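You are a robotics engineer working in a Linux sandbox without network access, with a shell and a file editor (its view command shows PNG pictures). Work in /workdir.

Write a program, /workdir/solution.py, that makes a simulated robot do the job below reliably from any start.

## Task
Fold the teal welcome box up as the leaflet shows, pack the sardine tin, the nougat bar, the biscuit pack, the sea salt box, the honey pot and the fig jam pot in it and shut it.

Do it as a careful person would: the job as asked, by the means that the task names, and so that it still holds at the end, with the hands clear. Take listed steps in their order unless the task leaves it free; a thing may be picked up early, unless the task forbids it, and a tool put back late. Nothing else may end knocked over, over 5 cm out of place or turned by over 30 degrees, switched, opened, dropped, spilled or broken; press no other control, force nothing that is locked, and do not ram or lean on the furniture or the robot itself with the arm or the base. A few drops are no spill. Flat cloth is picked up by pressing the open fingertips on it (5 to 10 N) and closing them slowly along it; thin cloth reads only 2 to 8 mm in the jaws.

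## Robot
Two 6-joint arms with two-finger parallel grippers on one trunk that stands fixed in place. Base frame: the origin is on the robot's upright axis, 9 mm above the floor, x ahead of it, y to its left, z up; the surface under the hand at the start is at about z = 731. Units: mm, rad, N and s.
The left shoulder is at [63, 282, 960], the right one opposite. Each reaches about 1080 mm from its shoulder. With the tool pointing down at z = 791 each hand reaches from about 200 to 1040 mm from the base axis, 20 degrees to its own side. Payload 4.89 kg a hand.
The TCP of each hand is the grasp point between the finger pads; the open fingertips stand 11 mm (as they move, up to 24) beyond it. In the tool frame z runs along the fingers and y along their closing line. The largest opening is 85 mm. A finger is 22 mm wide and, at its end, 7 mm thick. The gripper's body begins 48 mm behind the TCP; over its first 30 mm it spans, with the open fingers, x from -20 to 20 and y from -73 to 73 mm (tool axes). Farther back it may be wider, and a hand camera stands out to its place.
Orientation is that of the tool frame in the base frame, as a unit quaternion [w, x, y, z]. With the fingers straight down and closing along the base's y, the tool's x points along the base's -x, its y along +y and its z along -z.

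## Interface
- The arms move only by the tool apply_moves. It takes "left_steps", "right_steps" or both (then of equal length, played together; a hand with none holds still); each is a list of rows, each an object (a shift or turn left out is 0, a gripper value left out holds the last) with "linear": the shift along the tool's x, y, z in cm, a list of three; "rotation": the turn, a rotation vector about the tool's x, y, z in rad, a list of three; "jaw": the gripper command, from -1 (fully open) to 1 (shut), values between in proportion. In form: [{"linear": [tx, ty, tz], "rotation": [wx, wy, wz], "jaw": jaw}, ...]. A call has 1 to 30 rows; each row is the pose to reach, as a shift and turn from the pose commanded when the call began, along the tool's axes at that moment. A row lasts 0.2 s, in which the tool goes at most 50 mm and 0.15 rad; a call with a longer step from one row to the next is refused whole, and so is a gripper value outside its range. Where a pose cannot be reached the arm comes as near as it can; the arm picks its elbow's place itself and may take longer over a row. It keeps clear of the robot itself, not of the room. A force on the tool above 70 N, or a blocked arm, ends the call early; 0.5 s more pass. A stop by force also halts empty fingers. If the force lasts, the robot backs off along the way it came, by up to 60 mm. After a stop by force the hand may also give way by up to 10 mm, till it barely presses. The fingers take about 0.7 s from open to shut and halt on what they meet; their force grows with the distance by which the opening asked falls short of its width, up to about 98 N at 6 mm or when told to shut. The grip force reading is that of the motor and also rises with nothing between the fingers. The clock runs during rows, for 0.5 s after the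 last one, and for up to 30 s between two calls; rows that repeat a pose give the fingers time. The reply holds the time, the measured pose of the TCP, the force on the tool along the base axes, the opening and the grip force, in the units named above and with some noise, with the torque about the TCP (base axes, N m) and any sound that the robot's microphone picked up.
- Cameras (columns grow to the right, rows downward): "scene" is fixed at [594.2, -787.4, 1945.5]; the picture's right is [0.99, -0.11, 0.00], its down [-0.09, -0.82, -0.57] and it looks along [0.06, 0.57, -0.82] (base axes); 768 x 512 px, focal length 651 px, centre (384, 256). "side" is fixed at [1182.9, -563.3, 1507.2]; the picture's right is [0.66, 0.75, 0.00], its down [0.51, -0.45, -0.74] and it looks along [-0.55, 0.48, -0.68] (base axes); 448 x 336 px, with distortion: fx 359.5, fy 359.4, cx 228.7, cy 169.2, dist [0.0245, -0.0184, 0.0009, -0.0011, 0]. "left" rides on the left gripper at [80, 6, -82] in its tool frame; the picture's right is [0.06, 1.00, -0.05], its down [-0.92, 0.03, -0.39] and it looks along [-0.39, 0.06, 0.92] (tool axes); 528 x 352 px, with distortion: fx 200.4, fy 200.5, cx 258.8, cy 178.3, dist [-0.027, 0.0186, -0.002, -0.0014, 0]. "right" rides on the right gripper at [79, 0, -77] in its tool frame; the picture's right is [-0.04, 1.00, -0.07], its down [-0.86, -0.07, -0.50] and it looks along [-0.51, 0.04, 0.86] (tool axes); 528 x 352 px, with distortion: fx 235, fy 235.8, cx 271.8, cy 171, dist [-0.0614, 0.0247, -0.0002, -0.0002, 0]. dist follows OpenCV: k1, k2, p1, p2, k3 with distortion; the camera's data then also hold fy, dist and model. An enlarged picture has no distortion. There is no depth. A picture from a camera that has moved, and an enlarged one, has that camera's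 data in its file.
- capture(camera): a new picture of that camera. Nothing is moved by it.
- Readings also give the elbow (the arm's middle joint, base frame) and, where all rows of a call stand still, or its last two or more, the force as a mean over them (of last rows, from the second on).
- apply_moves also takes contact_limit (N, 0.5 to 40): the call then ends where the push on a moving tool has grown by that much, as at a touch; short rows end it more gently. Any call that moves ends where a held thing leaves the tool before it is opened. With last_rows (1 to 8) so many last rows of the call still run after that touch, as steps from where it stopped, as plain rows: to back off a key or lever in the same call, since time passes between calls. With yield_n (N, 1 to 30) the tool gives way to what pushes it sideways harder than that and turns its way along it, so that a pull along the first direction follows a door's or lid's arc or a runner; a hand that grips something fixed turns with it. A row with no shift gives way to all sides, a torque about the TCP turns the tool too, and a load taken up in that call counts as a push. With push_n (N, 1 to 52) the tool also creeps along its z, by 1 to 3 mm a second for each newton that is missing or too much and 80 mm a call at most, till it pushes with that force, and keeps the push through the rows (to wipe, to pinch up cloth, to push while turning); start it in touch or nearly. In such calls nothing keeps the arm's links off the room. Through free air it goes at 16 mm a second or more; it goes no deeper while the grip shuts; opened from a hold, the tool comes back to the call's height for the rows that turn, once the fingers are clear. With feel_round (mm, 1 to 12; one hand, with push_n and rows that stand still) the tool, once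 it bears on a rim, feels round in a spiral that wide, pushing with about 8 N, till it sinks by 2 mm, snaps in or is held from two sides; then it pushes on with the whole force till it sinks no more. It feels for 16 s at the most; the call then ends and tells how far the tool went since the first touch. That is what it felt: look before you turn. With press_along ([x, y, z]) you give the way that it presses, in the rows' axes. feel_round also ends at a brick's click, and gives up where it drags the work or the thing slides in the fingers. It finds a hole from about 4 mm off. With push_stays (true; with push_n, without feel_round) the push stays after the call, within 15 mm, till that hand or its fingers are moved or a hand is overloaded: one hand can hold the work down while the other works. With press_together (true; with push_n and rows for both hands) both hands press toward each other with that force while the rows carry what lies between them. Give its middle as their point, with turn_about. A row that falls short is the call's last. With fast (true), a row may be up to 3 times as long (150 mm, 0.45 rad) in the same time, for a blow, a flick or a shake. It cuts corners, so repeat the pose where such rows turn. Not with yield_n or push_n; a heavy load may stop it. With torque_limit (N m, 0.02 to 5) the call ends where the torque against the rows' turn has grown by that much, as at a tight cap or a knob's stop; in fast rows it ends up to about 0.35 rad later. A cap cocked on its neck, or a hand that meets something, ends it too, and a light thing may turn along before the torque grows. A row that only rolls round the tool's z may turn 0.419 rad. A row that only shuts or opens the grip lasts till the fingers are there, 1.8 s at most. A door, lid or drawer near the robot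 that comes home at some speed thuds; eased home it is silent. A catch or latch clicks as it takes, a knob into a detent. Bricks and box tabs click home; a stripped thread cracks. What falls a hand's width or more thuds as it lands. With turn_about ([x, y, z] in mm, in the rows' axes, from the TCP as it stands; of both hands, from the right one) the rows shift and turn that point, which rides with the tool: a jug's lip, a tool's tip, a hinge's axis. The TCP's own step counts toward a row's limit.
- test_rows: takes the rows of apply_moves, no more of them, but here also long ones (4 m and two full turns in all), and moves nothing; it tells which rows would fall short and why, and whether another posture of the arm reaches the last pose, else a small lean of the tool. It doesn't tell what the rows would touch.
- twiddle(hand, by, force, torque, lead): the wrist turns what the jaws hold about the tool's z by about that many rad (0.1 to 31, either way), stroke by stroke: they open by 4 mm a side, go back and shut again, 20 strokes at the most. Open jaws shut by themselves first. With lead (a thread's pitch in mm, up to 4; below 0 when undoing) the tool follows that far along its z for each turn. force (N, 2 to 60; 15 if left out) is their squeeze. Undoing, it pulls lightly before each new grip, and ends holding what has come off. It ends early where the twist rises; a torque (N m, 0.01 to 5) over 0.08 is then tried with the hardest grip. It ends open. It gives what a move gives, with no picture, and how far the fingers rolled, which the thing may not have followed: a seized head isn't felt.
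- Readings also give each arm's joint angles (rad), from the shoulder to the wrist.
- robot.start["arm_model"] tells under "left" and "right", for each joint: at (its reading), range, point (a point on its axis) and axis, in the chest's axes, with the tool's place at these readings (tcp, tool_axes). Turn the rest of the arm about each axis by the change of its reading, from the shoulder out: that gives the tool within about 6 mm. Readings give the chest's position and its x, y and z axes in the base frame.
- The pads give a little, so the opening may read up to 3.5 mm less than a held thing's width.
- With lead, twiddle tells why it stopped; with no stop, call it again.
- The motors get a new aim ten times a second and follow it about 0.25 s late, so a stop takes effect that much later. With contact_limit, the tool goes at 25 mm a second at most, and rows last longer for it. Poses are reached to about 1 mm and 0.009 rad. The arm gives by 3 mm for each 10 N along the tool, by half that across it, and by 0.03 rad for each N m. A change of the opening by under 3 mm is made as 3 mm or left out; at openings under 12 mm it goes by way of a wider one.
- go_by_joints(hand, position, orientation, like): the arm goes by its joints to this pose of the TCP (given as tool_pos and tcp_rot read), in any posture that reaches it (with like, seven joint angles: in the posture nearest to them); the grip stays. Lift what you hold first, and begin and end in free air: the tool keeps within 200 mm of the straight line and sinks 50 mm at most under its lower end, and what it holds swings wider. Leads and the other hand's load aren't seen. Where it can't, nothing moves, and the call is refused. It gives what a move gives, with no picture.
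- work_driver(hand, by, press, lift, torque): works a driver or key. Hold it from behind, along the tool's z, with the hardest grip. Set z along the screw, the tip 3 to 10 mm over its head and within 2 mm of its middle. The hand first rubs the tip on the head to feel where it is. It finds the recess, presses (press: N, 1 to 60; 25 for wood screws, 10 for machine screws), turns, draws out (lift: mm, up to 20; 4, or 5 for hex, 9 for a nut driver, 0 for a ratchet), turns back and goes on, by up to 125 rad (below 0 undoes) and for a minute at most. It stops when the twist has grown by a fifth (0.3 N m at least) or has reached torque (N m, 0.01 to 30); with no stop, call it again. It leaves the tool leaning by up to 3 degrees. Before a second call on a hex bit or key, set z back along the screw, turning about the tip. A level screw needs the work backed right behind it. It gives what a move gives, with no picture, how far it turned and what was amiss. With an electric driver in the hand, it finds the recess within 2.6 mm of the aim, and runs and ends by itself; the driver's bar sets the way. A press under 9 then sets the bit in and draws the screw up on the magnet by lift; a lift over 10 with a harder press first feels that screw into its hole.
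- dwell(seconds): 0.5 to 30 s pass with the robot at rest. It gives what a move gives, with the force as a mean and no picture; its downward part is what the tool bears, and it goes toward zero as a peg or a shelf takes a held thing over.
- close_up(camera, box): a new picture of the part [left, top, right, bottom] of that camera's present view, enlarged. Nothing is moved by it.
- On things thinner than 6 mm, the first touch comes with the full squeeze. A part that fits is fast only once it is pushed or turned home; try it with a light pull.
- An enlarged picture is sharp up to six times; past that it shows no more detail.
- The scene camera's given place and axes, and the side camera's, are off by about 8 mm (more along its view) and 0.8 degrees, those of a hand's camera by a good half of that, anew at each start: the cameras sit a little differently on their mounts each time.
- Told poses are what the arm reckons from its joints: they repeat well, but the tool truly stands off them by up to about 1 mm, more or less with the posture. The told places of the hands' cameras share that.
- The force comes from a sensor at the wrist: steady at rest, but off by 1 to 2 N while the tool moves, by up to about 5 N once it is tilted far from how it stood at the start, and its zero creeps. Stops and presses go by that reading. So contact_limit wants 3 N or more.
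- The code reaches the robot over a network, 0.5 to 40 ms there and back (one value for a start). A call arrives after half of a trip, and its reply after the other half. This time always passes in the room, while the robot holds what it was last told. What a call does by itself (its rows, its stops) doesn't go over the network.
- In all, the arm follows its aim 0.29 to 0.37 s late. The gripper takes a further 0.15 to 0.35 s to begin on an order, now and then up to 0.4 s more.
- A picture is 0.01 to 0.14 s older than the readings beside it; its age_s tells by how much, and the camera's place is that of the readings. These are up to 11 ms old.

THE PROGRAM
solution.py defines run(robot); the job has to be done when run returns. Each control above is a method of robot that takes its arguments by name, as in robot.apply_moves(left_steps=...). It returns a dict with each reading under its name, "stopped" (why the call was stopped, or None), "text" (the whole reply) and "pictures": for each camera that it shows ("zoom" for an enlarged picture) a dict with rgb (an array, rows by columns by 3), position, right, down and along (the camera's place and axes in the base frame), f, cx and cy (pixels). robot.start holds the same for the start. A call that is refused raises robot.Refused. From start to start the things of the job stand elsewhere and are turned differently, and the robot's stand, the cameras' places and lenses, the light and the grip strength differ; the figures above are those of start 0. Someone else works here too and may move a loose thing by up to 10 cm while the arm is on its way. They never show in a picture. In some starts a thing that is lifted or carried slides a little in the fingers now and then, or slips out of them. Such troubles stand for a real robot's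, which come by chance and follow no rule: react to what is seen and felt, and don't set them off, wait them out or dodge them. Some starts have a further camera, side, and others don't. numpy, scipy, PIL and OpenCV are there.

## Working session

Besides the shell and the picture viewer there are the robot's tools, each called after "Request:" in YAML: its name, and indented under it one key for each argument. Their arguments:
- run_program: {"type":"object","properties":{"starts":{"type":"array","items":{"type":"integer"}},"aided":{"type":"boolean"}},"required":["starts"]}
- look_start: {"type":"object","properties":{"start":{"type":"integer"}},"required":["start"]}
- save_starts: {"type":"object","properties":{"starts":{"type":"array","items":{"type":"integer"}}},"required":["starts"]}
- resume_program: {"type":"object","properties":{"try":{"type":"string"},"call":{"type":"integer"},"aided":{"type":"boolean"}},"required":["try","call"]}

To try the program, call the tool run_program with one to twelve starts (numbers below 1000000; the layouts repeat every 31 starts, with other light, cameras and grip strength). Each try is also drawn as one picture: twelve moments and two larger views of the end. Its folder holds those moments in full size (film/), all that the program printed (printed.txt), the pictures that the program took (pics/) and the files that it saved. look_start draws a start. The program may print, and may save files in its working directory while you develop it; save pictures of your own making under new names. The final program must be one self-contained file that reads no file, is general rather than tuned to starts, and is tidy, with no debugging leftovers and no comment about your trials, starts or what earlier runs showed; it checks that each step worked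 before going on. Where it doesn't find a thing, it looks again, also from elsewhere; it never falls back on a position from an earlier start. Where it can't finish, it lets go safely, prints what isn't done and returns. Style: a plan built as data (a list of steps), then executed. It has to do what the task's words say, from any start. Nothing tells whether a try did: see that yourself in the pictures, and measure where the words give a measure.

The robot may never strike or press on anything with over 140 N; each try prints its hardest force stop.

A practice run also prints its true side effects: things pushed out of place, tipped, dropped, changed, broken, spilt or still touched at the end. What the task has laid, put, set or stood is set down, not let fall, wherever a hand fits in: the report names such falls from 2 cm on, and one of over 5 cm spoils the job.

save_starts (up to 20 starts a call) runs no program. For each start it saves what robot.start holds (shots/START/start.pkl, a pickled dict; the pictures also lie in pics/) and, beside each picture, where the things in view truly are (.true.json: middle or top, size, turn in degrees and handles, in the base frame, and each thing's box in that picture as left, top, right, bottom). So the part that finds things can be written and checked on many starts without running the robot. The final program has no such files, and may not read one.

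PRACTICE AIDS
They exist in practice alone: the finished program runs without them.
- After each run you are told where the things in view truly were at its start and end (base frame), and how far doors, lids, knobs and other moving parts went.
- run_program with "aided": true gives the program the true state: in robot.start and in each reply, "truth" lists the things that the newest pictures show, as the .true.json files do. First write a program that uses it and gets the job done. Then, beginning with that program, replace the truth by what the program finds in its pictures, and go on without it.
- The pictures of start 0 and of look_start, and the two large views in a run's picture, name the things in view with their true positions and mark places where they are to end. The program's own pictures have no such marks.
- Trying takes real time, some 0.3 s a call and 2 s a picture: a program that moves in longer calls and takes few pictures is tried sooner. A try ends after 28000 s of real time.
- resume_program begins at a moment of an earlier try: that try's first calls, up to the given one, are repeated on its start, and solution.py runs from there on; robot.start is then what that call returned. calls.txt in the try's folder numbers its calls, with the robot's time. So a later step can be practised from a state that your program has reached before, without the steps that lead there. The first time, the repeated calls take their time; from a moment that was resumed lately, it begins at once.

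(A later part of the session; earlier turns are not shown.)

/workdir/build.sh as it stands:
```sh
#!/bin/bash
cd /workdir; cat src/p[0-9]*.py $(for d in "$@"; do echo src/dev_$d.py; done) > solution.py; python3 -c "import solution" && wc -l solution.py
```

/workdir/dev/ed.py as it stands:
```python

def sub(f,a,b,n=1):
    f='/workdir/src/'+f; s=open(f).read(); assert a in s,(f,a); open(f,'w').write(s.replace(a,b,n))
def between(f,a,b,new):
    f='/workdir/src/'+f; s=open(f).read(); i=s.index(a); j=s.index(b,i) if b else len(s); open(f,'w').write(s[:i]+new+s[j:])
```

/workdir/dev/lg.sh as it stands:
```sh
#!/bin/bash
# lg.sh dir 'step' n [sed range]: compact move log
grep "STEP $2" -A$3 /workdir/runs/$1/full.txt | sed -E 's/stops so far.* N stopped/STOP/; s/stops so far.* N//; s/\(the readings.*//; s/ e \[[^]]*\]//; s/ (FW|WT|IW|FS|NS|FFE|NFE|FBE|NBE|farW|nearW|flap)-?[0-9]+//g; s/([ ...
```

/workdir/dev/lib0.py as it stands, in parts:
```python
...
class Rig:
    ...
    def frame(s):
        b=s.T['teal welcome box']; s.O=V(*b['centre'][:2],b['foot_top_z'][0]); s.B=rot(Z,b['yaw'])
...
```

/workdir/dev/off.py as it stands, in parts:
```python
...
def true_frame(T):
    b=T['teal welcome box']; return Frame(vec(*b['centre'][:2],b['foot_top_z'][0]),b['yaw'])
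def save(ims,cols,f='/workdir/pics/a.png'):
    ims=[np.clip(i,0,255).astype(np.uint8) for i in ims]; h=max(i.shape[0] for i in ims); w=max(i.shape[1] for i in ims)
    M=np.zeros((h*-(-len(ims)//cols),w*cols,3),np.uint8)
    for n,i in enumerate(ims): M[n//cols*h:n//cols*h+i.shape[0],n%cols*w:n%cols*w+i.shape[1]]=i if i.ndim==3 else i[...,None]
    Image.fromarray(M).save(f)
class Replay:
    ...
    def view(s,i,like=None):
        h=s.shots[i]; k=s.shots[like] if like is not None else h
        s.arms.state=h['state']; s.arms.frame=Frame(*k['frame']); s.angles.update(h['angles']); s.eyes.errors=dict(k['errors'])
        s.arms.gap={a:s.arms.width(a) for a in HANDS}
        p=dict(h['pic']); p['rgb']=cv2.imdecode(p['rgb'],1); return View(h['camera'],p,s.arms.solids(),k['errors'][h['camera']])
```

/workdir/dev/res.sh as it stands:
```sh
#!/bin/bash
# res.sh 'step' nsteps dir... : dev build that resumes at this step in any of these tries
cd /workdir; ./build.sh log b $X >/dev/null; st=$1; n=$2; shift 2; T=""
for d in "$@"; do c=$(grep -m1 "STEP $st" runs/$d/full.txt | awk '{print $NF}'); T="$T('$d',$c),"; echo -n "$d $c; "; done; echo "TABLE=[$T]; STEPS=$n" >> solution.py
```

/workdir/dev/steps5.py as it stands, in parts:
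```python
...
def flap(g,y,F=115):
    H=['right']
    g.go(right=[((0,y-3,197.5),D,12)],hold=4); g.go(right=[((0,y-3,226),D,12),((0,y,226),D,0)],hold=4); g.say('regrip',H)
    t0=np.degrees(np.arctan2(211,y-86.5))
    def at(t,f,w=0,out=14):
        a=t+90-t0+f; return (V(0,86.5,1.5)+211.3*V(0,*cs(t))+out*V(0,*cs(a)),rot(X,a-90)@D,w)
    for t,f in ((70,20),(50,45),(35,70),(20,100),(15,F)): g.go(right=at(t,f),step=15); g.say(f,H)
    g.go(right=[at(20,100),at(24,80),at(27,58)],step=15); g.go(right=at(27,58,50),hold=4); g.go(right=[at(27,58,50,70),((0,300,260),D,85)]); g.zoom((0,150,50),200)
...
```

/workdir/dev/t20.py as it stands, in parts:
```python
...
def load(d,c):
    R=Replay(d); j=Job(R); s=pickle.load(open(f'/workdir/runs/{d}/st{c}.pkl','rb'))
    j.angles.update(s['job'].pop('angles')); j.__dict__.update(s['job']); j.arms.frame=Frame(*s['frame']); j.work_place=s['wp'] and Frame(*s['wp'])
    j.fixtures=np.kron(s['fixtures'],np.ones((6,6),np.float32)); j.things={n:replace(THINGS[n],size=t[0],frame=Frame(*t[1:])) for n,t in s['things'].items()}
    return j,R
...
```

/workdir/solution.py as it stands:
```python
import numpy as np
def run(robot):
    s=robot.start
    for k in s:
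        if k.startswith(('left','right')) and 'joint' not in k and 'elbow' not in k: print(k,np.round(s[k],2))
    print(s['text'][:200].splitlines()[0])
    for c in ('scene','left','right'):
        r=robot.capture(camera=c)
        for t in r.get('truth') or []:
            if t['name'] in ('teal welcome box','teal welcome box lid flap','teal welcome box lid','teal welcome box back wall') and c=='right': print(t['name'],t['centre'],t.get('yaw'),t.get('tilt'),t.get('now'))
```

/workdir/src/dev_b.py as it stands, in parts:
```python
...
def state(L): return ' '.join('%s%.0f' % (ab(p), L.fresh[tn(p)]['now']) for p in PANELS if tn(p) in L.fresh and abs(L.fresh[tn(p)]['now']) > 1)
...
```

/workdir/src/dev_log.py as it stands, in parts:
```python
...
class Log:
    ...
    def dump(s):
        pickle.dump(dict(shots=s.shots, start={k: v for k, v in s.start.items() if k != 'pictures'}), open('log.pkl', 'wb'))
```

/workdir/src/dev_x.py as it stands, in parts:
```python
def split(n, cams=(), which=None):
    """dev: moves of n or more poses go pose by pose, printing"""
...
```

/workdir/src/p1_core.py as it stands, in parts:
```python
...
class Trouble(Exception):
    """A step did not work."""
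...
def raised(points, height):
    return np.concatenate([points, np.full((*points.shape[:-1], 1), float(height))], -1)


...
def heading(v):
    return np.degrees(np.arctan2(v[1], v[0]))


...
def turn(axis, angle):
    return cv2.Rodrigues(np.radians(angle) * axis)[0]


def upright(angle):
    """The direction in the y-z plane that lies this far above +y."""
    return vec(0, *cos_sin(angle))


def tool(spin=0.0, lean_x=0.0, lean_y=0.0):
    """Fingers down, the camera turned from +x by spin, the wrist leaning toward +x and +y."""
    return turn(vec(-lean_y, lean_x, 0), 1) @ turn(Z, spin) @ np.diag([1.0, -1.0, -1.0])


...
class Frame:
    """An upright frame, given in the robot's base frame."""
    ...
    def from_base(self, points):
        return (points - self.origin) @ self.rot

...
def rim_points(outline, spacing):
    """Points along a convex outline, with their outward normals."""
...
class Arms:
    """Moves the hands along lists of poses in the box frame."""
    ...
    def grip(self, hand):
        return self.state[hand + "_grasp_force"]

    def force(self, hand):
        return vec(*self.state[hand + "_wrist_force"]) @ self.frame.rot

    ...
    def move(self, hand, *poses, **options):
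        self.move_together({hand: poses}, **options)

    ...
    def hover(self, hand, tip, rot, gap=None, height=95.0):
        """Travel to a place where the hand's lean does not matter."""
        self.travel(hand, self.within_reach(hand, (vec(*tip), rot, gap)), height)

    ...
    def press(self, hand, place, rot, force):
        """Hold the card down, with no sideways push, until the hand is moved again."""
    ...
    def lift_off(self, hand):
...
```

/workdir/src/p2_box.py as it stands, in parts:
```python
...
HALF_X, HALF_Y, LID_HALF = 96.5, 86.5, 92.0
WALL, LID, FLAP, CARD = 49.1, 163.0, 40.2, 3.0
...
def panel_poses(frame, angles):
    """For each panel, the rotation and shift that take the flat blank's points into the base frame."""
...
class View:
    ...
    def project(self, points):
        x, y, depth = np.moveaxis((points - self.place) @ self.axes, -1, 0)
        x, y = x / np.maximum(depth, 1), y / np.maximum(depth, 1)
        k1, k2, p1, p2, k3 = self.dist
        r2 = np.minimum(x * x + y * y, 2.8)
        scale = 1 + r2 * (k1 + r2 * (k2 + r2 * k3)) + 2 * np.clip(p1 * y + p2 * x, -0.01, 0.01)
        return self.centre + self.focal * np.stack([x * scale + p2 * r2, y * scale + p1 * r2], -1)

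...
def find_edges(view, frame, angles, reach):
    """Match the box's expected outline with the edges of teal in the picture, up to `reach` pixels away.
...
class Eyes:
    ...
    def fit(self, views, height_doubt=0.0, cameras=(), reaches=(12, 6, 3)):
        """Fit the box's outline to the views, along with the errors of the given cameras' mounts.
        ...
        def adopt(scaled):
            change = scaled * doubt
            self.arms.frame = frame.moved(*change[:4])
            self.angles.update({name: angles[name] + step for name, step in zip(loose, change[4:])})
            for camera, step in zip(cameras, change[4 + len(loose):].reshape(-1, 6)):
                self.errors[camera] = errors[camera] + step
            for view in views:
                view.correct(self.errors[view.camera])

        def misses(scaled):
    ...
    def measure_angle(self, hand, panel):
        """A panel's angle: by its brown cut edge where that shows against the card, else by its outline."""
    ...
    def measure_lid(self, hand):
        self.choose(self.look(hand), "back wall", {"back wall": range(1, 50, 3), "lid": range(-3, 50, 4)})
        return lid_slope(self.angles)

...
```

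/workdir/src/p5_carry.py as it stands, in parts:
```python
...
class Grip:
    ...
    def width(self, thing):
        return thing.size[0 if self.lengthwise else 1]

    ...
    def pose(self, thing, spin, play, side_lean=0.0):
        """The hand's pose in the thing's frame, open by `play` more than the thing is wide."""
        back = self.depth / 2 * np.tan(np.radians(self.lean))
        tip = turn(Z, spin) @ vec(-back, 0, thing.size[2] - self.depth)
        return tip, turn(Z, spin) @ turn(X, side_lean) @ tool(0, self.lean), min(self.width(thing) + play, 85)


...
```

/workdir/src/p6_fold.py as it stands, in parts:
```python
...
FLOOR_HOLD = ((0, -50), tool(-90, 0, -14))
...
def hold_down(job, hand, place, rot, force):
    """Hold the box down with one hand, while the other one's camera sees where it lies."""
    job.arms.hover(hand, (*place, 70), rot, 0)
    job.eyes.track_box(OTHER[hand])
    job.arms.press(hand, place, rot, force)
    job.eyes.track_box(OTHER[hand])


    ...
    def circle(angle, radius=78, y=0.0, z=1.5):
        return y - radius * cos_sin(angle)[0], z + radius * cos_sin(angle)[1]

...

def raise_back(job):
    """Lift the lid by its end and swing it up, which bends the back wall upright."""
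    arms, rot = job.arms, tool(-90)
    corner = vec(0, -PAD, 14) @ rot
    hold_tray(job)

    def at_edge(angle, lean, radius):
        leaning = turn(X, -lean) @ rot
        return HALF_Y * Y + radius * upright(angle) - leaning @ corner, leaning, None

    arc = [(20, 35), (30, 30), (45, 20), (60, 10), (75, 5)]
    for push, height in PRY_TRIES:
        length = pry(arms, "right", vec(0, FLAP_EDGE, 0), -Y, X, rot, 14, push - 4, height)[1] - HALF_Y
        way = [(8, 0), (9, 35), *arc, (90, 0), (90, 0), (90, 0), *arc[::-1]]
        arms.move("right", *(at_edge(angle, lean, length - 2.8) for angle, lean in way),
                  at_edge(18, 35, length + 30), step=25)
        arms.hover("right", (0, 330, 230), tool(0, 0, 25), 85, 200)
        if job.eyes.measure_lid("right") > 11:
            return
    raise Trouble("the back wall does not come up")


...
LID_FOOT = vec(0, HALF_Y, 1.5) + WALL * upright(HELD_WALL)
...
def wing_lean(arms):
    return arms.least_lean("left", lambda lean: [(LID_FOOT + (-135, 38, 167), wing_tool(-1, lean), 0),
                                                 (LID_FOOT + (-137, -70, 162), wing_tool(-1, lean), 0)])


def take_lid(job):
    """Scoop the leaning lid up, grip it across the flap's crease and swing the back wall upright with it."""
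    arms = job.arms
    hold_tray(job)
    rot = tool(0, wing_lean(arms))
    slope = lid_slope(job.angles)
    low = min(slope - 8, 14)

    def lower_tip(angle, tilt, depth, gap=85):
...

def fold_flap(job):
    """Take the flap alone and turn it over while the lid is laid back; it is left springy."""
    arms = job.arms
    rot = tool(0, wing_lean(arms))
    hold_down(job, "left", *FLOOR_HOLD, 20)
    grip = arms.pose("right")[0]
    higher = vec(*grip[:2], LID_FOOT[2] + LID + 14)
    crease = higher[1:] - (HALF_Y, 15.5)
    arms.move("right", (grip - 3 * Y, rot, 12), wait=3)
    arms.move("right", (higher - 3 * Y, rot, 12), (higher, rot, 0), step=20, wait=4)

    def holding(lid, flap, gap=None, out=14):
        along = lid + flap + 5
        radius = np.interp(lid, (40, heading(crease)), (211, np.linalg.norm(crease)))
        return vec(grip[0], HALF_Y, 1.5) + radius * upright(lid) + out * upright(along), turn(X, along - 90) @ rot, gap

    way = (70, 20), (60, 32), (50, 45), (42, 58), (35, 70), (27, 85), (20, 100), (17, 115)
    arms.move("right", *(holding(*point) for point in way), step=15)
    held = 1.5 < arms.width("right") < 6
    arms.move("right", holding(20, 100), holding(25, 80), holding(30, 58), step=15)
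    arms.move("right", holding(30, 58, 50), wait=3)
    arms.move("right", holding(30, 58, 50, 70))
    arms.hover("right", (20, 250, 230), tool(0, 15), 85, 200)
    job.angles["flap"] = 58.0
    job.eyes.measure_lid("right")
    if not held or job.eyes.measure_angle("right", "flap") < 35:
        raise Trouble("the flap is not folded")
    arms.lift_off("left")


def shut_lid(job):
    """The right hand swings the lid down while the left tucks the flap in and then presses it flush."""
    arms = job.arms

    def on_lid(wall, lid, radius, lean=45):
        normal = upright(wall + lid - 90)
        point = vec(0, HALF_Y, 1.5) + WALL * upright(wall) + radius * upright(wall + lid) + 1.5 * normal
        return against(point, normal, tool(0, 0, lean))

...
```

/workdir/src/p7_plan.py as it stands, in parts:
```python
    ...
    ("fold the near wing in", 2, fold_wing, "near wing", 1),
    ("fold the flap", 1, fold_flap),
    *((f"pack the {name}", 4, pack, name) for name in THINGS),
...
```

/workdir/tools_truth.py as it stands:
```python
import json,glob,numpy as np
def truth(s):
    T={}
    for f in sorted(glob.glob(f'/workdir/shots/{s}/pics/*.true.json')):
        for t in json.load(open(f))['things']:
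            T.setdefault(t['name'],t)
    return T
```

Request:
resume_program:
  try: "077_start109"
  call: 238
  aided: true

```text
start 109: the program ran to its end; ended at 499 s after 3 calls; force stops 1, the hardest at 70 N; side effects: welcome box is still touched; welcome box flap is still touched; picture: runs/080_start109/film.png
truly, at the start (base frame, mm): teal welcome box middle [736.0, -135.0, 736.0], turned 176.0 degrees; sardine tin middle [601.0, -516.0, 746.0], turned -57.0 degrees; teal welcome box inside top [736.0, -136.0, 738.0], turned 176.0 degrees; nougat bar middle [803.0, 115.0, 747.0], turned -80.0 degrees; biscuit pack middle [680.0, 99.0, 750.0], turned -136.0 degrees; sea salt box middle [625.0, -715.0, 751.0], turned 103.0 degrees; honey pot middle [674.0, 240.0, 752.0], turned -146.0 degrees; fig jam pot middle [797.0, -654.0, 752.0], turned -18.0 degrees; teal welcome box right front ear middle [624.0, -14.0, 736.0], turned to -0.0 degrees (shut 90.0, open 0.0); teal welcome box lid flap middle [713.0, -453.0, 736.0], turned to 0.0 degrees (shut 90.0, open 0.0); teal welcome box right lid wing middle [609.0, -346.0, 736.0], turned to 0.0 degrees (shut 90.0, open 0.0); teal welcome box lid middle [720.0, -351.0, 736.0], turned to 0.0 degrees (shut 90.0, open 0.0); teal welcome box inner wall middle [749.0, 31.0, 736.0], turned to -0.0 degrees (shut 90.0, open 0.0); teal welcome box wall top middle [747.0, 4.0, 736.0], turned to -0.0 degrees (shut 90.0, open 0.0); teal welcome box front wall middle [745.0, -24.0, 736.0], turned to -0.0 degrees (shut 90.0, open 0.0); teal welcome box right side middle [616.0, -126.0, 736.0], turned to 0.0 degrees (shut 90.0, open 0.0)
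truly, at the end (base frame, mm): teal welcome box middle [712.0, -142.0, 736.0], turned -180.0 degrees; sardine tin middle [601.0, -516.0, 746.0], turned -57.0 degrees; nougat bar middle [803.0, 115.0, 747.0], turned -80.0 degrees; biscuit pack middle [665.0, 128.0, 750.0], turned -161.0 degrees; sea salt box middle [625.0, -715.0, 751.0], turned 103.0 degrees; honey pot middle [674.0, 240.0, 752.0], turned -146.0 degrees; fig jam pot middle [797.0, -654.0, 752.0], turned -18.0 degrees; teal welcome box lid flap middle [713.0, -404.0, 857.0], turned to 83.9 degrees (shut 90.0, open 0.0); teal welcome box inner wall middle [711.0, -62.0, 762.0], turned to 98.3 degrees (shut 90.0, open 0.0); teal welcome box front wall middle [711.0, -55.0, 761.0], turned to 89.5 degrees (shut 90.0, open 0.0); teal welcome box wall top middle [711.0, -58.0, 786.0], turned to 80.8 degrees (shut 90.0, open 0.0); teal welcome box lid middle [713.0, -344.0, 796.0], turned to 12.6 degrees (shut 90.0, open 0.0); teal welcome box left side middle [808.0, -141.0, 761.0], turned to 89.8 degrees (shut 90.0, open 0.0); teal welcome box right side middle [615.0, -142.0, 761.0], turned to 89.6 degrees (shut 90.0, open 0.0); teal welcome box right lid wing middle [620.0, -337.0, 814.0], turned to 88.2 degrees (shut 90.0, open 0.0); teal welcome box left lid wing middle [805.0, -336.0, 814.0], turned to 89.2 degrees (shut 90.0, open 0.0)
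truly, parts that move: teal welcome box right front ear turns from 90 (shut) to 0 (open) degrees: -0 at the start, -0 to 89.6 on the way, 89.6 at the end; teal welcome box lid flap turns from 90 (shut) to 0 (open) degrees: 0 at the start, 0 to 83.9 on the way, 83.9 at the end; teal welcome box right lid wing turns from 90 (shut) to 0 (open) degrees: 0 at the start, 0 to 88.2 on the way, 88.2 at the end; teal welcome box lid turns from 90 (shut) to 0 (open) degrees: 0 at the start, 0 to 21 on the way, 12.6 at the end; teal welcome box inner wall turns from 90 (shut) to 0 (open) degrees: -0 at the start, -0 to 98.3 on the way, 98.3 at the end; teal welcome box wall top turns from 90 (shut) to 0 (open) degrees: -0 at the start, -0 to 80.8 on the way, 80.8 at the end; teal welcome box front wall turns from 90 (shut) to 0 (open) degrees: -0 at the start, -0 to 89.5 on the way, 89.5 at the end; teal welcome box right side turns from 90 (shut) to 0 (open) degrees: 0 at the start, 0 to 89.6 on the way, 89.6 at the end
left_tool_pos [712.6 -91.3 763.2]
left_tcp_rot [ 0.08  0.7   0.7  -0.08]
left_wrist_force [0.4 0.6 1.5]
left_torque [-0.03  0.05 -0.01]
left_width 0.0
left_grasp_force 79.7
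right_tool_pos [ 705.1 -398.8  868.4]
right_tcp_rot [ 0.16 -0.04  0.96 -0.22]
right_wrist_force [ 1.1 -2.3  1.1]
right_torque [ 0.27  0.11 -0.05]
right_width 3.0
right_grasp_force 91.2
t: 499.2
teal welcome box [712.0, -142.0, 736.0] -180.0 0 None
teal welcome box lid flap [713.0, -404.0, 857.0] None None 83.9
teal welcome box lid [713.0, -344.0, 796.0] None None 12.6
```

```bash
cd /workdir && ./build.sh && cat >> solution.py <<'E'
def run(robot):
    import pickle
    np.set_printoptions(precision=1, suppress=True)
    if 'arm_model' not in robot.start: robot.start['arm_model'] = pickle.load(open('/workdir/shots/0/start.pkl', 'rb'))['arm_model']
    arms=Arms(robot); arms.gap['right']=0
    tcp,rot=arms.tcp('left'); tip=tcp+24*rot[:,2]
    arms.frame=Frame(vec(tip[0],tip[1]-39,734.5),180.0); print(arms.frame, arms.pose('right')[0])
    higher,rot=arms.pose('right'); rot=tool(0,18); grip=higher
    crease = higher[1:] - (HALF_Y, 15.5)
    def holding(lid, flap, gap=None, out=14):
        along = lid + flap + 5
        radius = np.interp(lid, (40, heading(crease)), (211, np.linalg.norm(crease)))
        return vec(grip[0], HALF_Y, 1.5) + radius * upright(lid) + out * upright(along), turn(X, along - 90) @ rot, gap
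    for p in (70, 20), (60, 32), (50, 45), (42, 58), (35, 70), (27, 85), (20, 100), (17, 115):
        arms.move('right',holding(*p),step=15); print(p,arms.force('left'),arms.pose('left')[0],arms.force('right'),arms.state['right_torque'])
E
grep -l 'passed its limit' runs/0[5-7]*/full.txt runs/0[5-7]*/printed.txt
```

```text
1948 solution.py
runs/054_start13/full.txt
runs/056_start0/full.txt
runs/056_start29/full.txt
runs/057_start0/full.txt
runs/057_start22/full.txt
runs/057_start24/full.txt
runs/066_start29/full.txt
runs/067_start38/full.txt
runs/054_start13/printed.txt
runs/056_start0/printed.txt
runs/056_start29/printed.txt
runs/057_start0/printed.txt
runs/057_start22/printed.txt
runs/057_start24/printed.txt
runs/066_start29/printed.txt
runs/067_start38/printed.txt
runs/077_start109/printed.txt
```

Request:
resume_program:
  try: "077_start109"
  call: 237

```text
start 109: the program ran to its end; ended at 505 s after 8 calls; force stops 0; side effects: welcome box is still touched; welcome box flap is still touched; picture: runs/081_start109/film.png
truly, at the start (base frame, mm): teal welcome box middle [736.0, -135.0, 736.0], turned 176.0 degrees; sardine tin middle [601.0, -516.0, 746.0], turned -57.0 degrees; teal welcome box inside top [736.0, -136.0, 738.0], turned 176.0 degrees; nougat bar middle [803.0, 115.0, 747.0], turned -80.0 degrees; biscuit pack middle [680.0, 99.0, 750.0], turned -136.0 degrees; sea salt box middle [625.0, -715.0, 751.0], turned 103.0 degrees; honey pot middle [674.0, 240.0, 752.0], turned -146.0 degrees; fig jam pot middle [797.0, -654.0, 752.0], turned -18.0 degrees; teal welcome box right front ear middle [624.0, -14.0, 736.0], turned to -0.0 degrees (shut 90.0, open 0.0); teal welcome box lid flap middle [713.0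, -453.0, 736.0], turned to 0.0 degrees (shut 90.0, open 0.0); teal welcome box right lid wing middle [609.0, -346.0, 736.0], turned to 0.0 degrees (shut 90.0, open 0.0); teal welcome box lid middle [720.0, -351.0, 736.0], turned to 0.0 degrees (shut 90.0, open 0.0); teal welcome box inner wall middle [749.0, 31.0, 736.0], turned to -0.0 degrees (shut 90.0, open 0.0); teal welcome box wall top middle [747.0, 4.0, 736.0], turned to -0.0 degrees (shut 90.0, open 0.0); teal welcome box front wall middle [745.0, -24.0, 736.0], turned to -0.0 degrees (shut 90.0, open 0.0); teal welcome box right side middle [616.0, -126.0, 736.0], turned to 0.0 degrees (shut 90.0, open 0.0)
truly, at the end (base frame, mm): teal welcome box middle [713.0, -139.0, 736.0], turned 180.0 degrees; sardine tin middle [601.0, -516.0, 746.0], turned -57.0 degrees; nougat bar middle [803.0, 115.0, 747.0], turned -80.0 degrees; biscuit pack middle [665.0, 128.0, 750.0], turned -161.0 degrees; sea salt box middle [625.0, -715.0, 751.0], turned 103.0 degrees; honey pot middle [674.0, 240.0, 752.0], turned -146.0 degrees; fig jam pot middle [797.0, -654.0, 752.0], turned -18.0 degrees; teal welcome box lid flap middle [711.0, -409.0, 816.0], turned to 114.1 degrees (shut 90.0, open 0.0); teal welcome box inner wall middle [713.0, -59.0, 762.0], turned to 98.3 degrees (shut 90.0, open 0.0); teal welcome box front wall middle [714.0, -52.0, 761.0], turned to 89.5 degrees (shut 90.0, open 0.0); teal welcome box wall top middle [714.0, -55.0, 786.0], turned to 80.8 degrees (shut 90.0, open 0.0); teal welcome box lid middle [712.0, -349.0, 770.0], turned to 21.1 degrees (shut 90.0, open 0.0); teal welcome box right lid wing middle [619.0, -344.0, 789.0], turned to 88.2 degrees (shut 90.0, open 0.0); teal welcome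 box right side middle [616.0, -138.0, 761.0], turned to 89.6 degrees (shut 90.0, open 0.0); teal welcome box left side middle [810.0, -139.0, 761.0], turned to 89.8 degrees (shut 90.0, open 0.0); teal welcome box left lid wing middle [804.0, -345.0, 789.0], turned to 89.1 degrees (shut 90.0, open 0.0)
truly, parts that move: teal welcome box right front ear turns from 90 (shut) to 0 (open) degrees: -0 at the start, -0 to 89.6 on the way, 89.6 at the end; teal welcome box lid flap turns from 90 (shut) to 0 (open) degrees: 0 at the start, 0 to 114.1 on the way, 114.1 at the end; teal welcome box right lid wing turns from 90 (shut) to 0 (open) degrees: 0 at the start, 0 to 88.2 on the way, 88.2 at the end; teal welcome box lid turns from 90 (shut) to 0 (open) degrees: 0 at the start, 0 to 22.9 on the way, 21.1 at the end; teal welcome box inner wall turns from 90 (shut) to 0 (open) degrees: -0 at the start, -0 to 98.3 on the way, 98.3 at the end; teal welcome box wall top turns from 90 (shut) to 0 (open) degrees: -0 at the start, -0 to 80.8 on the way, 80.8 at the end; teal welcome box front wall turns from 90 (shut) to 0 (open) degrees: -0 at the start, -0 to 89.5 on the way, 89.5 at the end; teal welcome box right side turns from 90 (shut) to 0 (open) degrees: 0 at the start, 0 to 89.6 on the way, 89.6 at the end
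Frame(origin=array([ 713. , -138.2,  734.5]), yaw=180.0) [  0.8 111.  219.9]
(70, 20) [ 2.7 -1.3 25.3] [  0.1 -39.    4.8] [-2.2 -1.   3.7] [0.04, 1.77, -0.13]
(60, 32) [ 1.   1.2 20. ] [  0.2 -39.    4.8] [-0.6  0.3  2.3] [0.11, 1.33, 0.0]
(50, 45) [-1.4  3.1 15.2] [  0.4 -39.3   5. ] [-1.5  1.6  1.6] [0.18, 0.13, -0.03]
(42, 58) [ 5.4 -5.1 25.1] [  0.9 -40.5   4.9] [ 2.1  4.4 -0.6] [0.21, -2.57, 0.69]
(35, 70) [ 4.6 -5.1 28.7] [  0.7 -41.3   4.9] [4.5 5.5 0.9] [0.03, -2.09, 0.86]
(27, 85) [ 0.7 -6.  21. ] [  0.4 -42.2   4.8] [2.5 7.5 1.8] [0.1, -1.85, 1.21]
(20, 100) [ 1.5 -8.5 21.5] [  0.1 -43.    4.8] [-2.3  5.8  4. ] [0.29, 1.47, -1.14]
(17, 115) [ 2.1 -9.4 27.5] [ -0.6 -43.9   4.7] [1.5 9.1 1.7] [0.11, -0.7, 0.63]
```

```bash
cd /workdir && cat > dev/t33.py <<'E'
exec(open('/workdir/dev/off.py').read())
d=sys.argv[1]; R=Replay(d); idx=[i for i,h in enumerate(R.shots) if h['tag'].startswith(sys.argv[2])][:3]
views=[R.view(i,idx[0]) for i in idx]; R.angles.update(R.shots[idx[0]]['angles']); print(R.angles)
print(R.eyes.fit(views)); F=true_frame(R.shots[idx[0]]['T']); print(F.from_base(R.arms.frame.origin),R.arms.frame.yaw-F.yaw)
ims=[]
for v in views:
    im=255*(v.rgb/255)**0.6; poses=panel_poses(R.arms.frame,R.angles)
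    for n,(rot,sh) in poses.items(): cv2.polylines(im,[np.clip(v.project(raised(rim_points(PANELS[n][2],4)[0],1.5)@rot.T+sh),-3000,3000).astype(np.int32)],True,(255,0,255),1)
    m,t=find_edges(v,R.arms.frame,R.angles,3)
    for n,(flat,found,nor) in m.items():
        for p in found: cv2.circle(im,tuple(int(round(c)) for c in p),2,(255,255,0),-1)
    ims.append(cv2.resize(im,(528,352)))
save(ims,3)
E
python3 dev/t33.py 078_start102 fold_flap
```

```text
{'floor': 0.0, 'front wall': 90.0, 'wall top': 90.0, 'inner wall': 90.0, 'back wall': 58.0, 'lid': 32.0, 'flap': 0.0, 'far side': 90.0, 'far front ear': 90.0, 'far back ear': np.float64(87.5), 'far wing': np.float64(87.5), 'near side': 90.0, 'near front ear': 90.0, 'near back ear': np.float64(84.5), 'near wing': np.float64(92.0)}
(array([ 68, 101,  89]), array([128, 172, 158]))
[-0.3  0.7  0.2] -0.14304883926308776
```

View /workdir/pics/a.png

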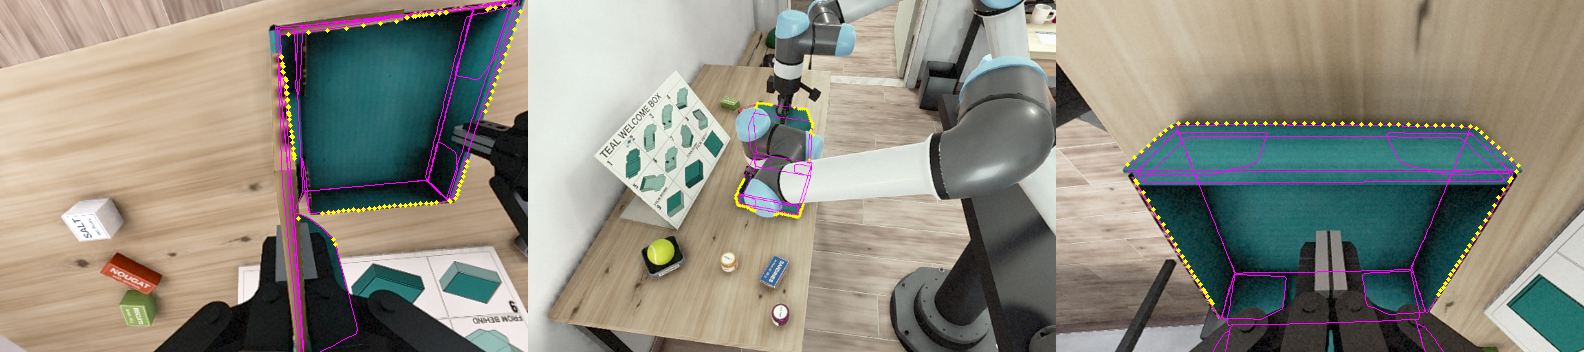

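```bash
cd /workdir && python3 - <<'E'
exec(open('/workdir/dev/ed.py').read())
sub('p2_box.py','''            self.arms.frame = frame
            tries.append((found.sum(), found.sum() / tried.sum(), span))
        # Partly hidden, the box counts as unmoved if no other place fits better.
        _, share, span = max(tries)
        if span or share < 0.3:
            raise Trouble("the box is not seen clearly")
''','''            tries.append((found.sum(), found.sum() / tried.sum(), self.arms.frame))
            self.arms.frame = frame
        # Mostly hidden, the box counts as unmoved if no other place fits better.
        _, share, best = max(tries, key=lambda fit: fit[0])
        if share > 0.45:
            self.arms.frame = best
        elif share < 0.25 or np.linalg.norm(best.origin - frame.origin) > 15:
            raise Trouble("the box is not seen clearly")
''')
E
cat > dev/t34.py <<'E'
exec(open('/workdir/dev/off.py').read())
from multiprocessing import Pool
def one(d):
    R=Replay(d); out=[]; S=R.shots
    for i,h in enumerate(S[:-1]):
        if h['camera']=='scene' and S[i+1]['tag']==h['tag'] and not h['tag'].startswith('find_blank') and S[i-1]['state']['t']==h['state']['t']:
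            views=[R.view(j,i-1) for j in (i-1,i,i+1)]; R.angles.update(S[i-1]['angles'])
            f,t=R.eyes.fit(views); out.append('%s %s %s'%(h['tag'],S[i-1]['camera'],' '.join('%.2f'%x for x in f/t)))
        elif h['camera']=='scene' and S[i+1]['tag']==h['tag'] and not h['tag'].startswith('find_blank'):
            views=[R.view(j,i-1) for j in (i-1,i,i+1)]; R.angles.update(S[i-1]['angles'])
            f,t=R.eyes.fit(views); out.append('%s %s %s'%(h['tag'],S[i-1]['camera'],' '.join('%.2f'%x for x in f/t)))
    return d+' '+' | '.join(out) if out else None
with Pool(4) as p:
    for r in p.map(one,[a.split('/')[-1] for a in sys.argv[1:]]):
        if r: print(r)
E
python3 dev/t34.py runs/073_* runs/071_* runs/068_* runs/078_*
```

```text
073_start58 pack sardine tin left 0.47 0.78 0.64 | pack nougat bar right 0.37 0.88 0.97
073_start61 pack nougat bar right 0.49 0.97 0.97
073_start62 fold_flap  right 0.78 0.38 0.38 | pack nougat bar right 0.50 0.61 0.92
073_start65 fold_flap  right 0.65 0.81 0.69 | fold_flap  right 0.71 0.70 0.34 | pack nougat bar right 0.57 0.75 0.99 | pack honey pot left 0.33 0.92 0.94
073_start67 pack nougat bar right 0.44 0.95 0.93
073_start68 fold_flap  right 0.35 0.62 0.39 | pack sardine tin right 0.51 0.74 0.79 | pack nougat bar right 0.46 0.79 0.87 | pack honey pot left 0.36 0.82 0.97
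073_start69 pack sardine tin left 0.56 0.93 0.91 | pack nougat bar right 0.31 0.96 0.97 | pack fig jam pot left 0.47 0.91 0.90
073_start73 pack sardine tin right 0.45 0.97 0.92 | pack nougat bar right 0.34 0.98 0.99 | pack fig jam pot left 0.47 0.95 0.91
073_start74 pack sardine tin right 0.49 0.77 0.92 | pack nougat bar right 0.32 0.75 0.95
071_start58 pack sardine tin left 0.49 0.84 0.92 | pack nougat bar right 0.38 0.84 0.98
071_start59 pack sardine tin right 0.61 0.82 0.95 | pack nougat bar right 0.45 0.77 0.94
071_start61 pack nougat bar right 0.47 0.97 0.97
071_start63 pack sardine tin left 0.59 0.58 0.96 | pack nougat bar right 0.50 0.86 0.96
071_start64 pack sardine tin right 0.51 0.71 0.96 | pack nougat bar left 0.32 0.72 0.96
071_start70 pack sardine tin left 0.55 0.79 0.97 | pack nougat bar right 0.42 0.62 0.95 | pack honey pot left 0.45 0.80 0.96
071_start71 pack nougat bar right 0.43 0.96 0.96
071_start72 pack sardine tin left 0.53 0.97 0.96 | pack nougat bar left 0.36 0.98 0.98
071_start75 pack sardine tin right 0.51 0.73 0.79 | pack nougat bar left 0.49 0.97 0.97
071_start81 pack nougat bar left 0.32 0.81 0.95 | pack honey pot right 0.56 0.53 0.99 | pack fig jam pot left 0.56 0.85 0.83
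068_start35 pack nougat bar left 0.58 0.74 0.95
068_start37 pack nougat bar right 0.41 0.61 0.85
068_start38 pack sardine tin left 0.45 0.16 0.93 | pack nougat bar right 0.45 0.05 0.98 | pack fig jam pot left 0.54 0.10 0.97
068_start46 pack nougat bar left 0.35 0.79 0.93 | pack honey pot left 0.31 0.72 0.89
068_start48 pack nougat bar right 0.25 0.80 0.93
068_start49 fold_flap  right 0.46 0.81 0.71 | pack nougat bar right 0.47 0.95 0.91 | pack honey pot left 0.62 0.69 0.83
068_start5 pack nougat bar right 0.47 0.70 0.93
068_start51 pack nougat bar right 0.31 0.70 0.86 | pack honey pot right 0.50 0.63 0.81
068_start52 pack nougat bar right 0.51 0.92 0.93
068_start54 pack sardine tin left 0.45 0.97 0.86 | pack nougat bar right 0.47 0.82 0.82 | pack honey pot left 0.48 0.95 0.86
068_start56 fold_flap  right 0.48 0.90 0.39 | pack nougat bar left 0.37 0.83 0.92
068_start57 fold_flap  right 0.45 0.91 0.47 | pack sardine tin left 0.59 0.94 0.93 | pack nougat bar right 0.48 0.96 0.93
078_start102 fold_flap  right 0.53 0.59 0.56 | pack sardine tin left 0.47 0.61 0.97 | pack nougat bar right 0.29 0.95 0.95 | pack honey pot left 0.50 0.64 0.97
078_start109 pack nougat bar right 0.52 0.69 0.99
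```

```bash
cd /workdir && grep -n "Mostly hidden" src/p2_box.py && python3 - <<'E'
exec(open('/workdir/dev/ed.py').read())
s=open('/workdir/src/p6_fold.py').read()
a=s.index('def fold_flap(job):'); b=s.index('def shut_lid(job):')
s=s[:a]+'''def take_flap(job):
    """Slide the grip up from the lid to its flap; strong jaws are not shut all the way."""
    arms = job.arms
    hold_down(job, "left", *FLOOR_HOLD, 20)
    grip, rot = arms.pose("right")[0], tool(0, wing_lean(arms))
    higher, gap = vec(*grip[:2], LID_FOOT[2] + LID + 14), 1 if arms.grip("right") > 60 else 0
    arms.move("right", (grip - 3 * Y, rot, 12), wait=3)
    arms.move("right", (higher - 3 * Y, rot, 12), (higher, rot, gap), step=20, wait=4)
    if not 1.5 < arms.width("right") < 6:
        raise Trouble("the flap is not between the fingers")


def fold_flap(job):
    """Turn the flap over while the lid is laid back; it is left springy."""
    arms = job.arms
    if "left" not in arms.pressing:
        arms.press("left", *FLOOR_HOLD, 20)
    grip, rot = arms.pose("right")[0], tool(0, wing_lean(arms))
    crease = grip[1:] - (HALF_Y, 15.5)

    def holding(lid, flap, gap=None, out=14):
        along = lid + flap + 5
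        radius = np.interp(lid, (40, max(heading(crease), 41)), (211, np.linalg.norm(crease)))
        return vec(grip[0], HALF_Y, 1.5) + radius * upright(lid) + out * upright(along), turn(X, along - 90) @ rot, gap

    way = (70, 20), (60, 32), (50, 45), (42, 58), (35, 70), (27, 85), (20, 100)
    arms.move("right", *(holding(lid, flap) for lid, flap in way if lid < heading(crease)), holding(17, 115), step=15)
    held = 1.5 < arms.width("right") < 6
    arms.move("right", holding(20, 100), holding(25, 80), holding(30, 58), step=15)
    arms.move("right", holding(30, 58, 50), wait=3)
    arms.move("right", holding(30, 58, 50, 70))
    arms.hover("right", (20, 250, 230), tool(0, 15), 85, 200)
    job.angles["flap"] = 58.0
    job.eyes.measure_lid("right")
    if not held or job.eyes.measure_angle("right", "flap") < 35:
        raise Trouble("the flap is not folded")
    arms.lift_off("left")


'''+s[b:]
open('/workdir/src/p6_fold.py','w').write(s)
sub('p7_plan.py','''    ("fold the flap", 1, fold_flap),''','''    ("take the flap", 2, take_flap),
    ("fold the flap", 2, fold_flap),''')
E
./build.sh log b; cat >> solution.py <<'E'
d=pickle.load(open('/workdir/runs/078_start109/st245.pkl','rb')); d['tag']='take_flap '; 
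E
python3 - <<'E'
import pickle
for r,c in (('078_start109',245),):
    f=f'/workdir/runs/{r}/st{c}.pkl'; d=pickle.load(open(f,'rb')); d['tag']='take_flap '; pickle.dump(d,open(f,'wb'))
E
dev/res.sh 'fold_flap' 2 078_start109
```

```text
237:        # Mostly hidden, the box counts as unmoved if no other place fits better.
2047 solution.py
078_start109 245; 
```

```bash
cd /workdir && python3 - <<'E'
exec(open('/workdir/dev/ed.py').read())
sub('p6_fold.py','''def raise_back(job):''','''def seen_slope(job):
    job.arms.hover("right", (0, 330, 230), tool(0, 0, 25), 85, 200)
    return job.eyes.measure_lid("right")


def raise_back(job):''')
sub('p6_fold.py','''        arms.hover("right", (0, 330, 230), tool(0, 0, 25), 85, 200)
        if job.eyes.measure_lid("right") > 11:''','''        if seen_slope(job) > 11:''')
sub('p6_fold.py','''def take_lid(job):''','''def holds_card(arms):
    return 1.5 < arms.width("right") < 6


def take_lid(job):''')
sub('p6_fold.py','''    if not 1.5 < arms.width("right") < 6:
        arms.move("right", lower_tip''','''    if not holds_card(arms):
        arms.move("right", lower_tip''')
sub('p6_fold.py','''    if not 1.5 < arms.width("right") < 6:
        raise Trouble("the flap''','''    if not holds_card(arms):
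        raise Trouble("the flap''')
sub('p6_fold.py','''    held = 1.5 < arms.width("right") < 6''','''    held = holds_card(arms)''')
sub('p6_fold.py','''    arms = job.arms
    hold_down(job, "left", *FLOOR_HOLD, 20)''','''    arms = job.arms
    if not holds_card(arms):
        seen_slope(job)
        take_lid(job)
    hold_down(job, "left", *FLOOR_HOLD, 20)''')
sub('p6_fold.py','''    arms = job.arms
    if "left" not in arms.pressing:
        arms.press''','''    arms = job.arms
    if not holds_card(arms):
        take_flap(job)
    if "left" not in arms.pressing:
        arms.press''')
E
dev/res.sh 'fold_flap' 2 078_start109
```

```text
078_start109 245; 
```

Request:
resume_program:
  try: "078_start109"
  call: 245
  aided: true

```text
start 109: the program ran to its end; ended at 513 s after 19 calls; force stops 0; side effects: none; picture: runs/082_start109/film.png
truly, at the start (base frame, mm): teal welcome box middle [736.0, -135.0, 736.0], turned 176.0 degrees; sardine tin middle [601.0, -516.0, 746.0], turned -57.0 degrees; teal welcome box inside top [736.0, -136.0, 738.0], turned 176.0 degrees; nougat bar middle [803.0, 115.0, 747.0], turned -80.0 degrees; biscuit pack middle [680.0, 99.0, 750.0], turned -136.0 degrees; sea salt box middle [625.0, -715.0, 751.0], turned 103.0 degrees; honey pot middle [674.0, 240.0, 752.0], turned -146.0 degrees; fig jam pot middle [797.0, -654.0, 752.0], turned -18.0 degrees; teal welcome box right front ear middle [624.0, -14.0, 736.0], turned to -0.0 degrees (shut 90.0, open 0.0); teal welcome box lid flap middle [713.0, -453.0, 736.0], turned to 0.0 degrees (shut 90.0, open 0.0); teal welcome box right lid wing middle [609.0, -346.0, 736.0], turned to 0.0 degrees (shut 90.0, open 0.0); teal welcome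 box lid middle [720.0, -351.0, 736.0], turned to 0.0 degrees (shut 90.0, open 0.0); teal welcome box inner wall middle [749.0, 31.0, 736.0], turned to -0.0 degrees (shut 90.0, open 0.0); teal welcome box wall top middle [747.0, 4.0, 736.0], turned to -0.0 degrees (shut 90.0, open 0.0); teal welcome box front wall middle [745.0, -24.0, 736.0], turned to -0.0 degrees (shut 90.0, open 0.0); teal welcome box right side middle [616.0, -126.0, 736.0], turned to 0.0 degrees (shut 90.0, open 0.0)
truly, at the end (base frame, mm): teal welcome box middle [712.0, -140.0, 736.0], turned -180.0 degrees; sardine tin middle [601.0, -516.0, 746.0], turned -57.0 degrees; teal welcome box inside top [712.0, -142.0, 738.0], turned -180.0 degrees; nougat bar middle [803.0, 115.0, 747.0], turned -80.0 degrees; biscuit pack middle [665.0, 128.0, 750.0], turned -161.0 degrees; sea salt box middle [625.0, -715.0, 751.0], turned 103.0 degrees; honey pot middle [674.0, 240.0, 752.0], turned -146.0 degrees; fig jam pot middle [797.0, -654.0, 752.0], turned -18.0 degrees; teal welcome box lid flap middle [713.0, -415.0, 854.0], turned to 57.6 degrees (shut 90.0, open 0.0); teal welcome box right lid wing middle [620.0, -338.0, 811.0], turned to 88.2 degrees (shut 90.0, open 0.0); teal welcome box lid middle [713.0, -344.0, 793.0], turned to 10.2 degrees (shut 90.0, open 0.0); teal welcome box left lid wing middle [805.0, -337.0, 811.0], turned to 88.7 degrees (shut 90.0, open 0.0); teal welcome box right back ear middle [643.0, -227.0, 761.0], turned to 83.1 degrees (shut 90.0, open 0.0); teal welcome box back wall middle [712.0, -250.0, 744.0], turned to 19.7 degrees (shut 90.0, open 0.0); teal welcome box left back ear middle [782.0, -226.0, 761.0], turned to 84.1 degrees (shut 90.0, open 0.0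); teal welcome box right side middle [615.0, -141.0, 761.0], turned to 88.7 degrees (shut 90.0, open 0.0)
truly, parts that move: teal welcome box right front ear turns from 90 (shut) to 0 (open) degrees: -0 at the start, -70.8 to 113.5 on the way, 89.6 at the end; teal welcome box lid flap turns from 90 (shut) to 0 (open) degrees: 0 at the start, -1.1 to 115.4 on the way, 57.6 at the end; teal welcome box right lid wing turns from 90 (shut) to 0 (open) degrees: 0 at the start, 0 to 133.1 on the way, 88.2 at the end; teal welcome box lid turns from 90 (shut) to 0 (open) degrees: 0 at the start, -1.4 to 33.7 on the way, 10.2 at the end; teal welcome box inner wall turns from 90 (shut) to 0 (open) degrees: -0 at the start, -0 to 109.2 on the way, 98.2 at the end; teal welcome box wall top turns from 90 (shut) to 0 (open) degrees: -0 at the start, -0 to 98.9 on the way, 80.9 at the end; teal welcome box front wall turns from 90 (shut) to 0 (open) degrees: -0 at the start, -0 to 90.8 on the way, 89.5 at the end; teal welcome box right side turns from 90 (shut) to 0 (open) degrees: 0 at the start, 0 to 158.8 on the way, 88.7 at the end
The box is folded, packed and shut.
```

```bash
cd /workdir && d=$(ls -t runs | head -1); dev/lg.sh $d take_flap 22
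```

```text
STEP take_flap after call 245
 c246 l [0 -49 70] F [-0 -0 0] w0.0/77 lid25
 c248 l [-0 -40 16] F [-0 -0 0] w0.0/76 lid25
 c249 l [-0 -39 5] F [-0 -0 11] w0.0/87 lid24
 c250 l [-1 -39 5] F [0 -0 18] w0.0/87 lid24
 c252 r [1 106 188] F [-0 -0 -0] w11.8/0 lid24
 c253 r [1 109 220] F [-0 0 1] w3.0/91
c245 take_flap | e-1,-2,-0
STEP fold_flap after call 254
 c255 r [2 280 73] F [4 9 -0] w3.0/91 lid17
 c256 r [0 268 121] F [-1 -1 -1] w3.0/91 lid13
 c257 r [0 268 121] F [-0 0 -0] w50.0/0 lid10
 c258 r [1 265 177] F [0 -0 -0] w50.0/0
 c259 r [19 250 230] F [-0 -0 -0] w84.7/1
 c262 l [0 -41 94] F [-1 -0 -0] w0.0/76
c254 fold_flap BW=13/? lid=17/? flap=58/58 | e-1,-1,-0
 c264 l [112 -539 350] F [0 -0 0] w0.0/77 BW20 lid10
 c264 r [113 261 349] F [-0 -0 -0] w0.0/77 BW20 lid10
```

```bash
cd /workdir && python3 - <<'E'
exec(open('/workdir/dev/ed.py').read())
sub('p6_fold.py','''to its flap; strong jaws are not shut all the way."""''','''to its flap."""''')
sub('p6_fold.py','''    higher, gap = vec(*grip[:2], LID_FOOT[2] + LID + 14), 1 if arms.grip("right") > 60 else 0
''','''    higher = vec(*grip[:2], LID_FOOT[2] + LID + 14)
''')
sub('p6_fold.py','(higher, rot, gap), step=20','(higher, rot, 0), step=20')
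E
dev/res.sh 'fold_flap' 2 078_start109; cat >> solution.py <<'E'
_m=Arms.move; CNT=[0,0]
def move(s,hand,*poses,**k):
    if s.robot.tag.startswith('take_flap') and hand=='right' and k.get('step')==20 and k.get('wait')==4 and not CNT[0]:
        CNT[0]=1; return _m(s,hand,*[(p[0]+60*Z,p[1],p[2]) for p in poses],**k)
    if s.robot.tag.startswith('fold_flap') and hand=='right' and len(poses)==8 and not CNT[1]:
        CNT[1]=1; _m(s,hand,*poses[:5],**k); raise Trouble('injected')
    return _m(s,hand,*poses,**k)
Arms.move=move
E
```

```text
078_start109 245; 
```

Request:
resume_program:
  try: "078_start109"
  call: 245
  aided: true

```text
start 109: the program ran to its end; ended at 580 s after 58 calls; force stops 0; side effects: none; picture: runs/083_start109/film.png
truly, at the start (base frame, mm): teal welcome box middle [736.0, -135.0, 736.0], turned 176.0 degrees; sardine tin middle [601.0, -516.0, 746.0], turned -57.0 degrees; teal welcome box inside top [736.0, -136.0, 738.0], turned 176.0 degrees; nougat bar middle [803.0, 115.0, 747.0], turned -80.0 degrees; biscuit pack middle [680.0, 99.0, 750.0], turned -136.0 degrees; sea salt box middle [625.0, -715.0, 751.0], turned 103.0 degrees; honey pot middle [674.0, 240.0, 752.0], turned -146.0 degrees; fig jam pot middle [797.0, -654.0, 752.0], turned -18.0 degrees; teal welcome box right front ear middle [624.0, -14.0, 736.0], turned to -0.0 degrees (shut 90.0, open 0.0); teal welcome box lid flap middle [713.0, -453.0, 736.0], turned to 0.0 degrees (shut 90.0, open 0.0); teal welcome box right lid wing middle [609.0, -346.0, 736.0], turned to 0.0 degrees (shut 90.0, open 0.0); teal welcome box lid middle [720.0, -351.0, 736.0], turned to 0.0 degrees (shut 90.0, open 0.0); teal welcome box inner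 wall middle [749.0, 31.0, 736.0], turned to -0.0 degrees (shut 90.0, open 0.0); teal welcome box wall top middle [747.0, 4.0, 736.0], turned to -0.0 degrees (shut 90.0, open 0.0); teal welcome box front wall middle [745.0, -24.0, 736.0], turned to -0.0 degrees (shut 90.0, open 0.0); teal welcome box right side middle [616.0, -126.0, 736.0], turned to 0.0 degrees (shut 90.0, open 0.0)
truly, at the end (base frame, mm): teal welcome box middle [711.0, -142.0, 736.0], turned -180.0 degrees; sardine tin middle [601.0, -516.0, 746.0], turned -57.0 degrees; teal welcome box inside top [711.0, -144.0, 738.0], turned -180.0 degrees; nougat bar middle [803.0, 115.0, 747.0], turned -80.0 degrees; biscuit pack middle [665.0, 128.0, 750.0], turned -161.0 degrees; sea salt box middle [625.0, -715.0, 751.0], turned 103.0 degrees; honey pot middle [674.0, 240.0, 752.0], turned -146.0 degrees; fig jam pot middle [797.0, -654.0, 752.0], turned -18.0 degrees; teal welcome box lid flap middle [713.0, -422.0, 846.0], turned to 58.2 degrees (shut 90.0, open 0.0); teal welcome box right lid wing middle [620.0, -343.0, 807.0], turned to 88.2 degrees (shut 90.0, open 0.0); teal welcome box lid middle [713.0, -348.0, 789.0], turned to 8.7 degrees (shut 90.0, open 0.0); teal welcome box left lid wing middle [805.0, -342.0, 807.0], turned to 88.7 degrees (shut 90.0, open 0.0); teal welcome box right back ear middle [642.0, -229.0, 761.0], turned to 83.1 degrees (shut 90.0, open 0.0); teal welcome box back wall middle [712.0, -252.0, 744.0], turned to 18.5 degrees (shut 90.0, open 0.0); teal welcome box left back ear middle [782.0, -228.0, 761.0], turned to 84.1 degrees (shut 90.0, open 0.0); teal welcome box right side middle [614.0, -143.0, 761.0], turned to 88.7 degrees (shut 90.0, open 0.0)
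truly, parts that move: teal welcome box right front ear turns from 90 (shut) to 0 (open) degrees: -0 at the start, -0 to 89.6 on the way, 89.6 at the end; teal welcome box lid flap turns from 90 (shut) to 0 (open) degrees: 0 at the start, -1 to 114.1 on the way, 58.2 at the end; teal welcome box right lid wing turns from 90 (shut) to 0 (open) degrees: 0 at the start, 0 to 88.4 on the way, 88.2 at the end; teal welcome box lid turns from 90 (shut) to 0 (open) degrees: 0 at the start, -2.5 to 25.5 on the way, 8.7 at the end; teal welcome box inner wall turns from 90 (shut) to 0 (open) degrees: -0 at the start, -0 to 98.2 on the way, 98.2 at the end; teal welcome box wall top turns from 90 (shut) to 0 (open) degrees: -0 at the start, -0 to 80.9 on the way, 80.9 at the end; teal welcome box front wall turns from 90 (shut) to 0 (open) degrees: -0 at the start, -0 to 89.5 on the way, 89.5 at the end; teal welcome box right side turns from 90 (shut) to 0 (open) degrees: 0 at the start, 0 to 88.7 on the way, 88.7 at the end
Trying again: the flap is not between the fingers.
Trying again: injected.
The box is folded, packed and shut.
```

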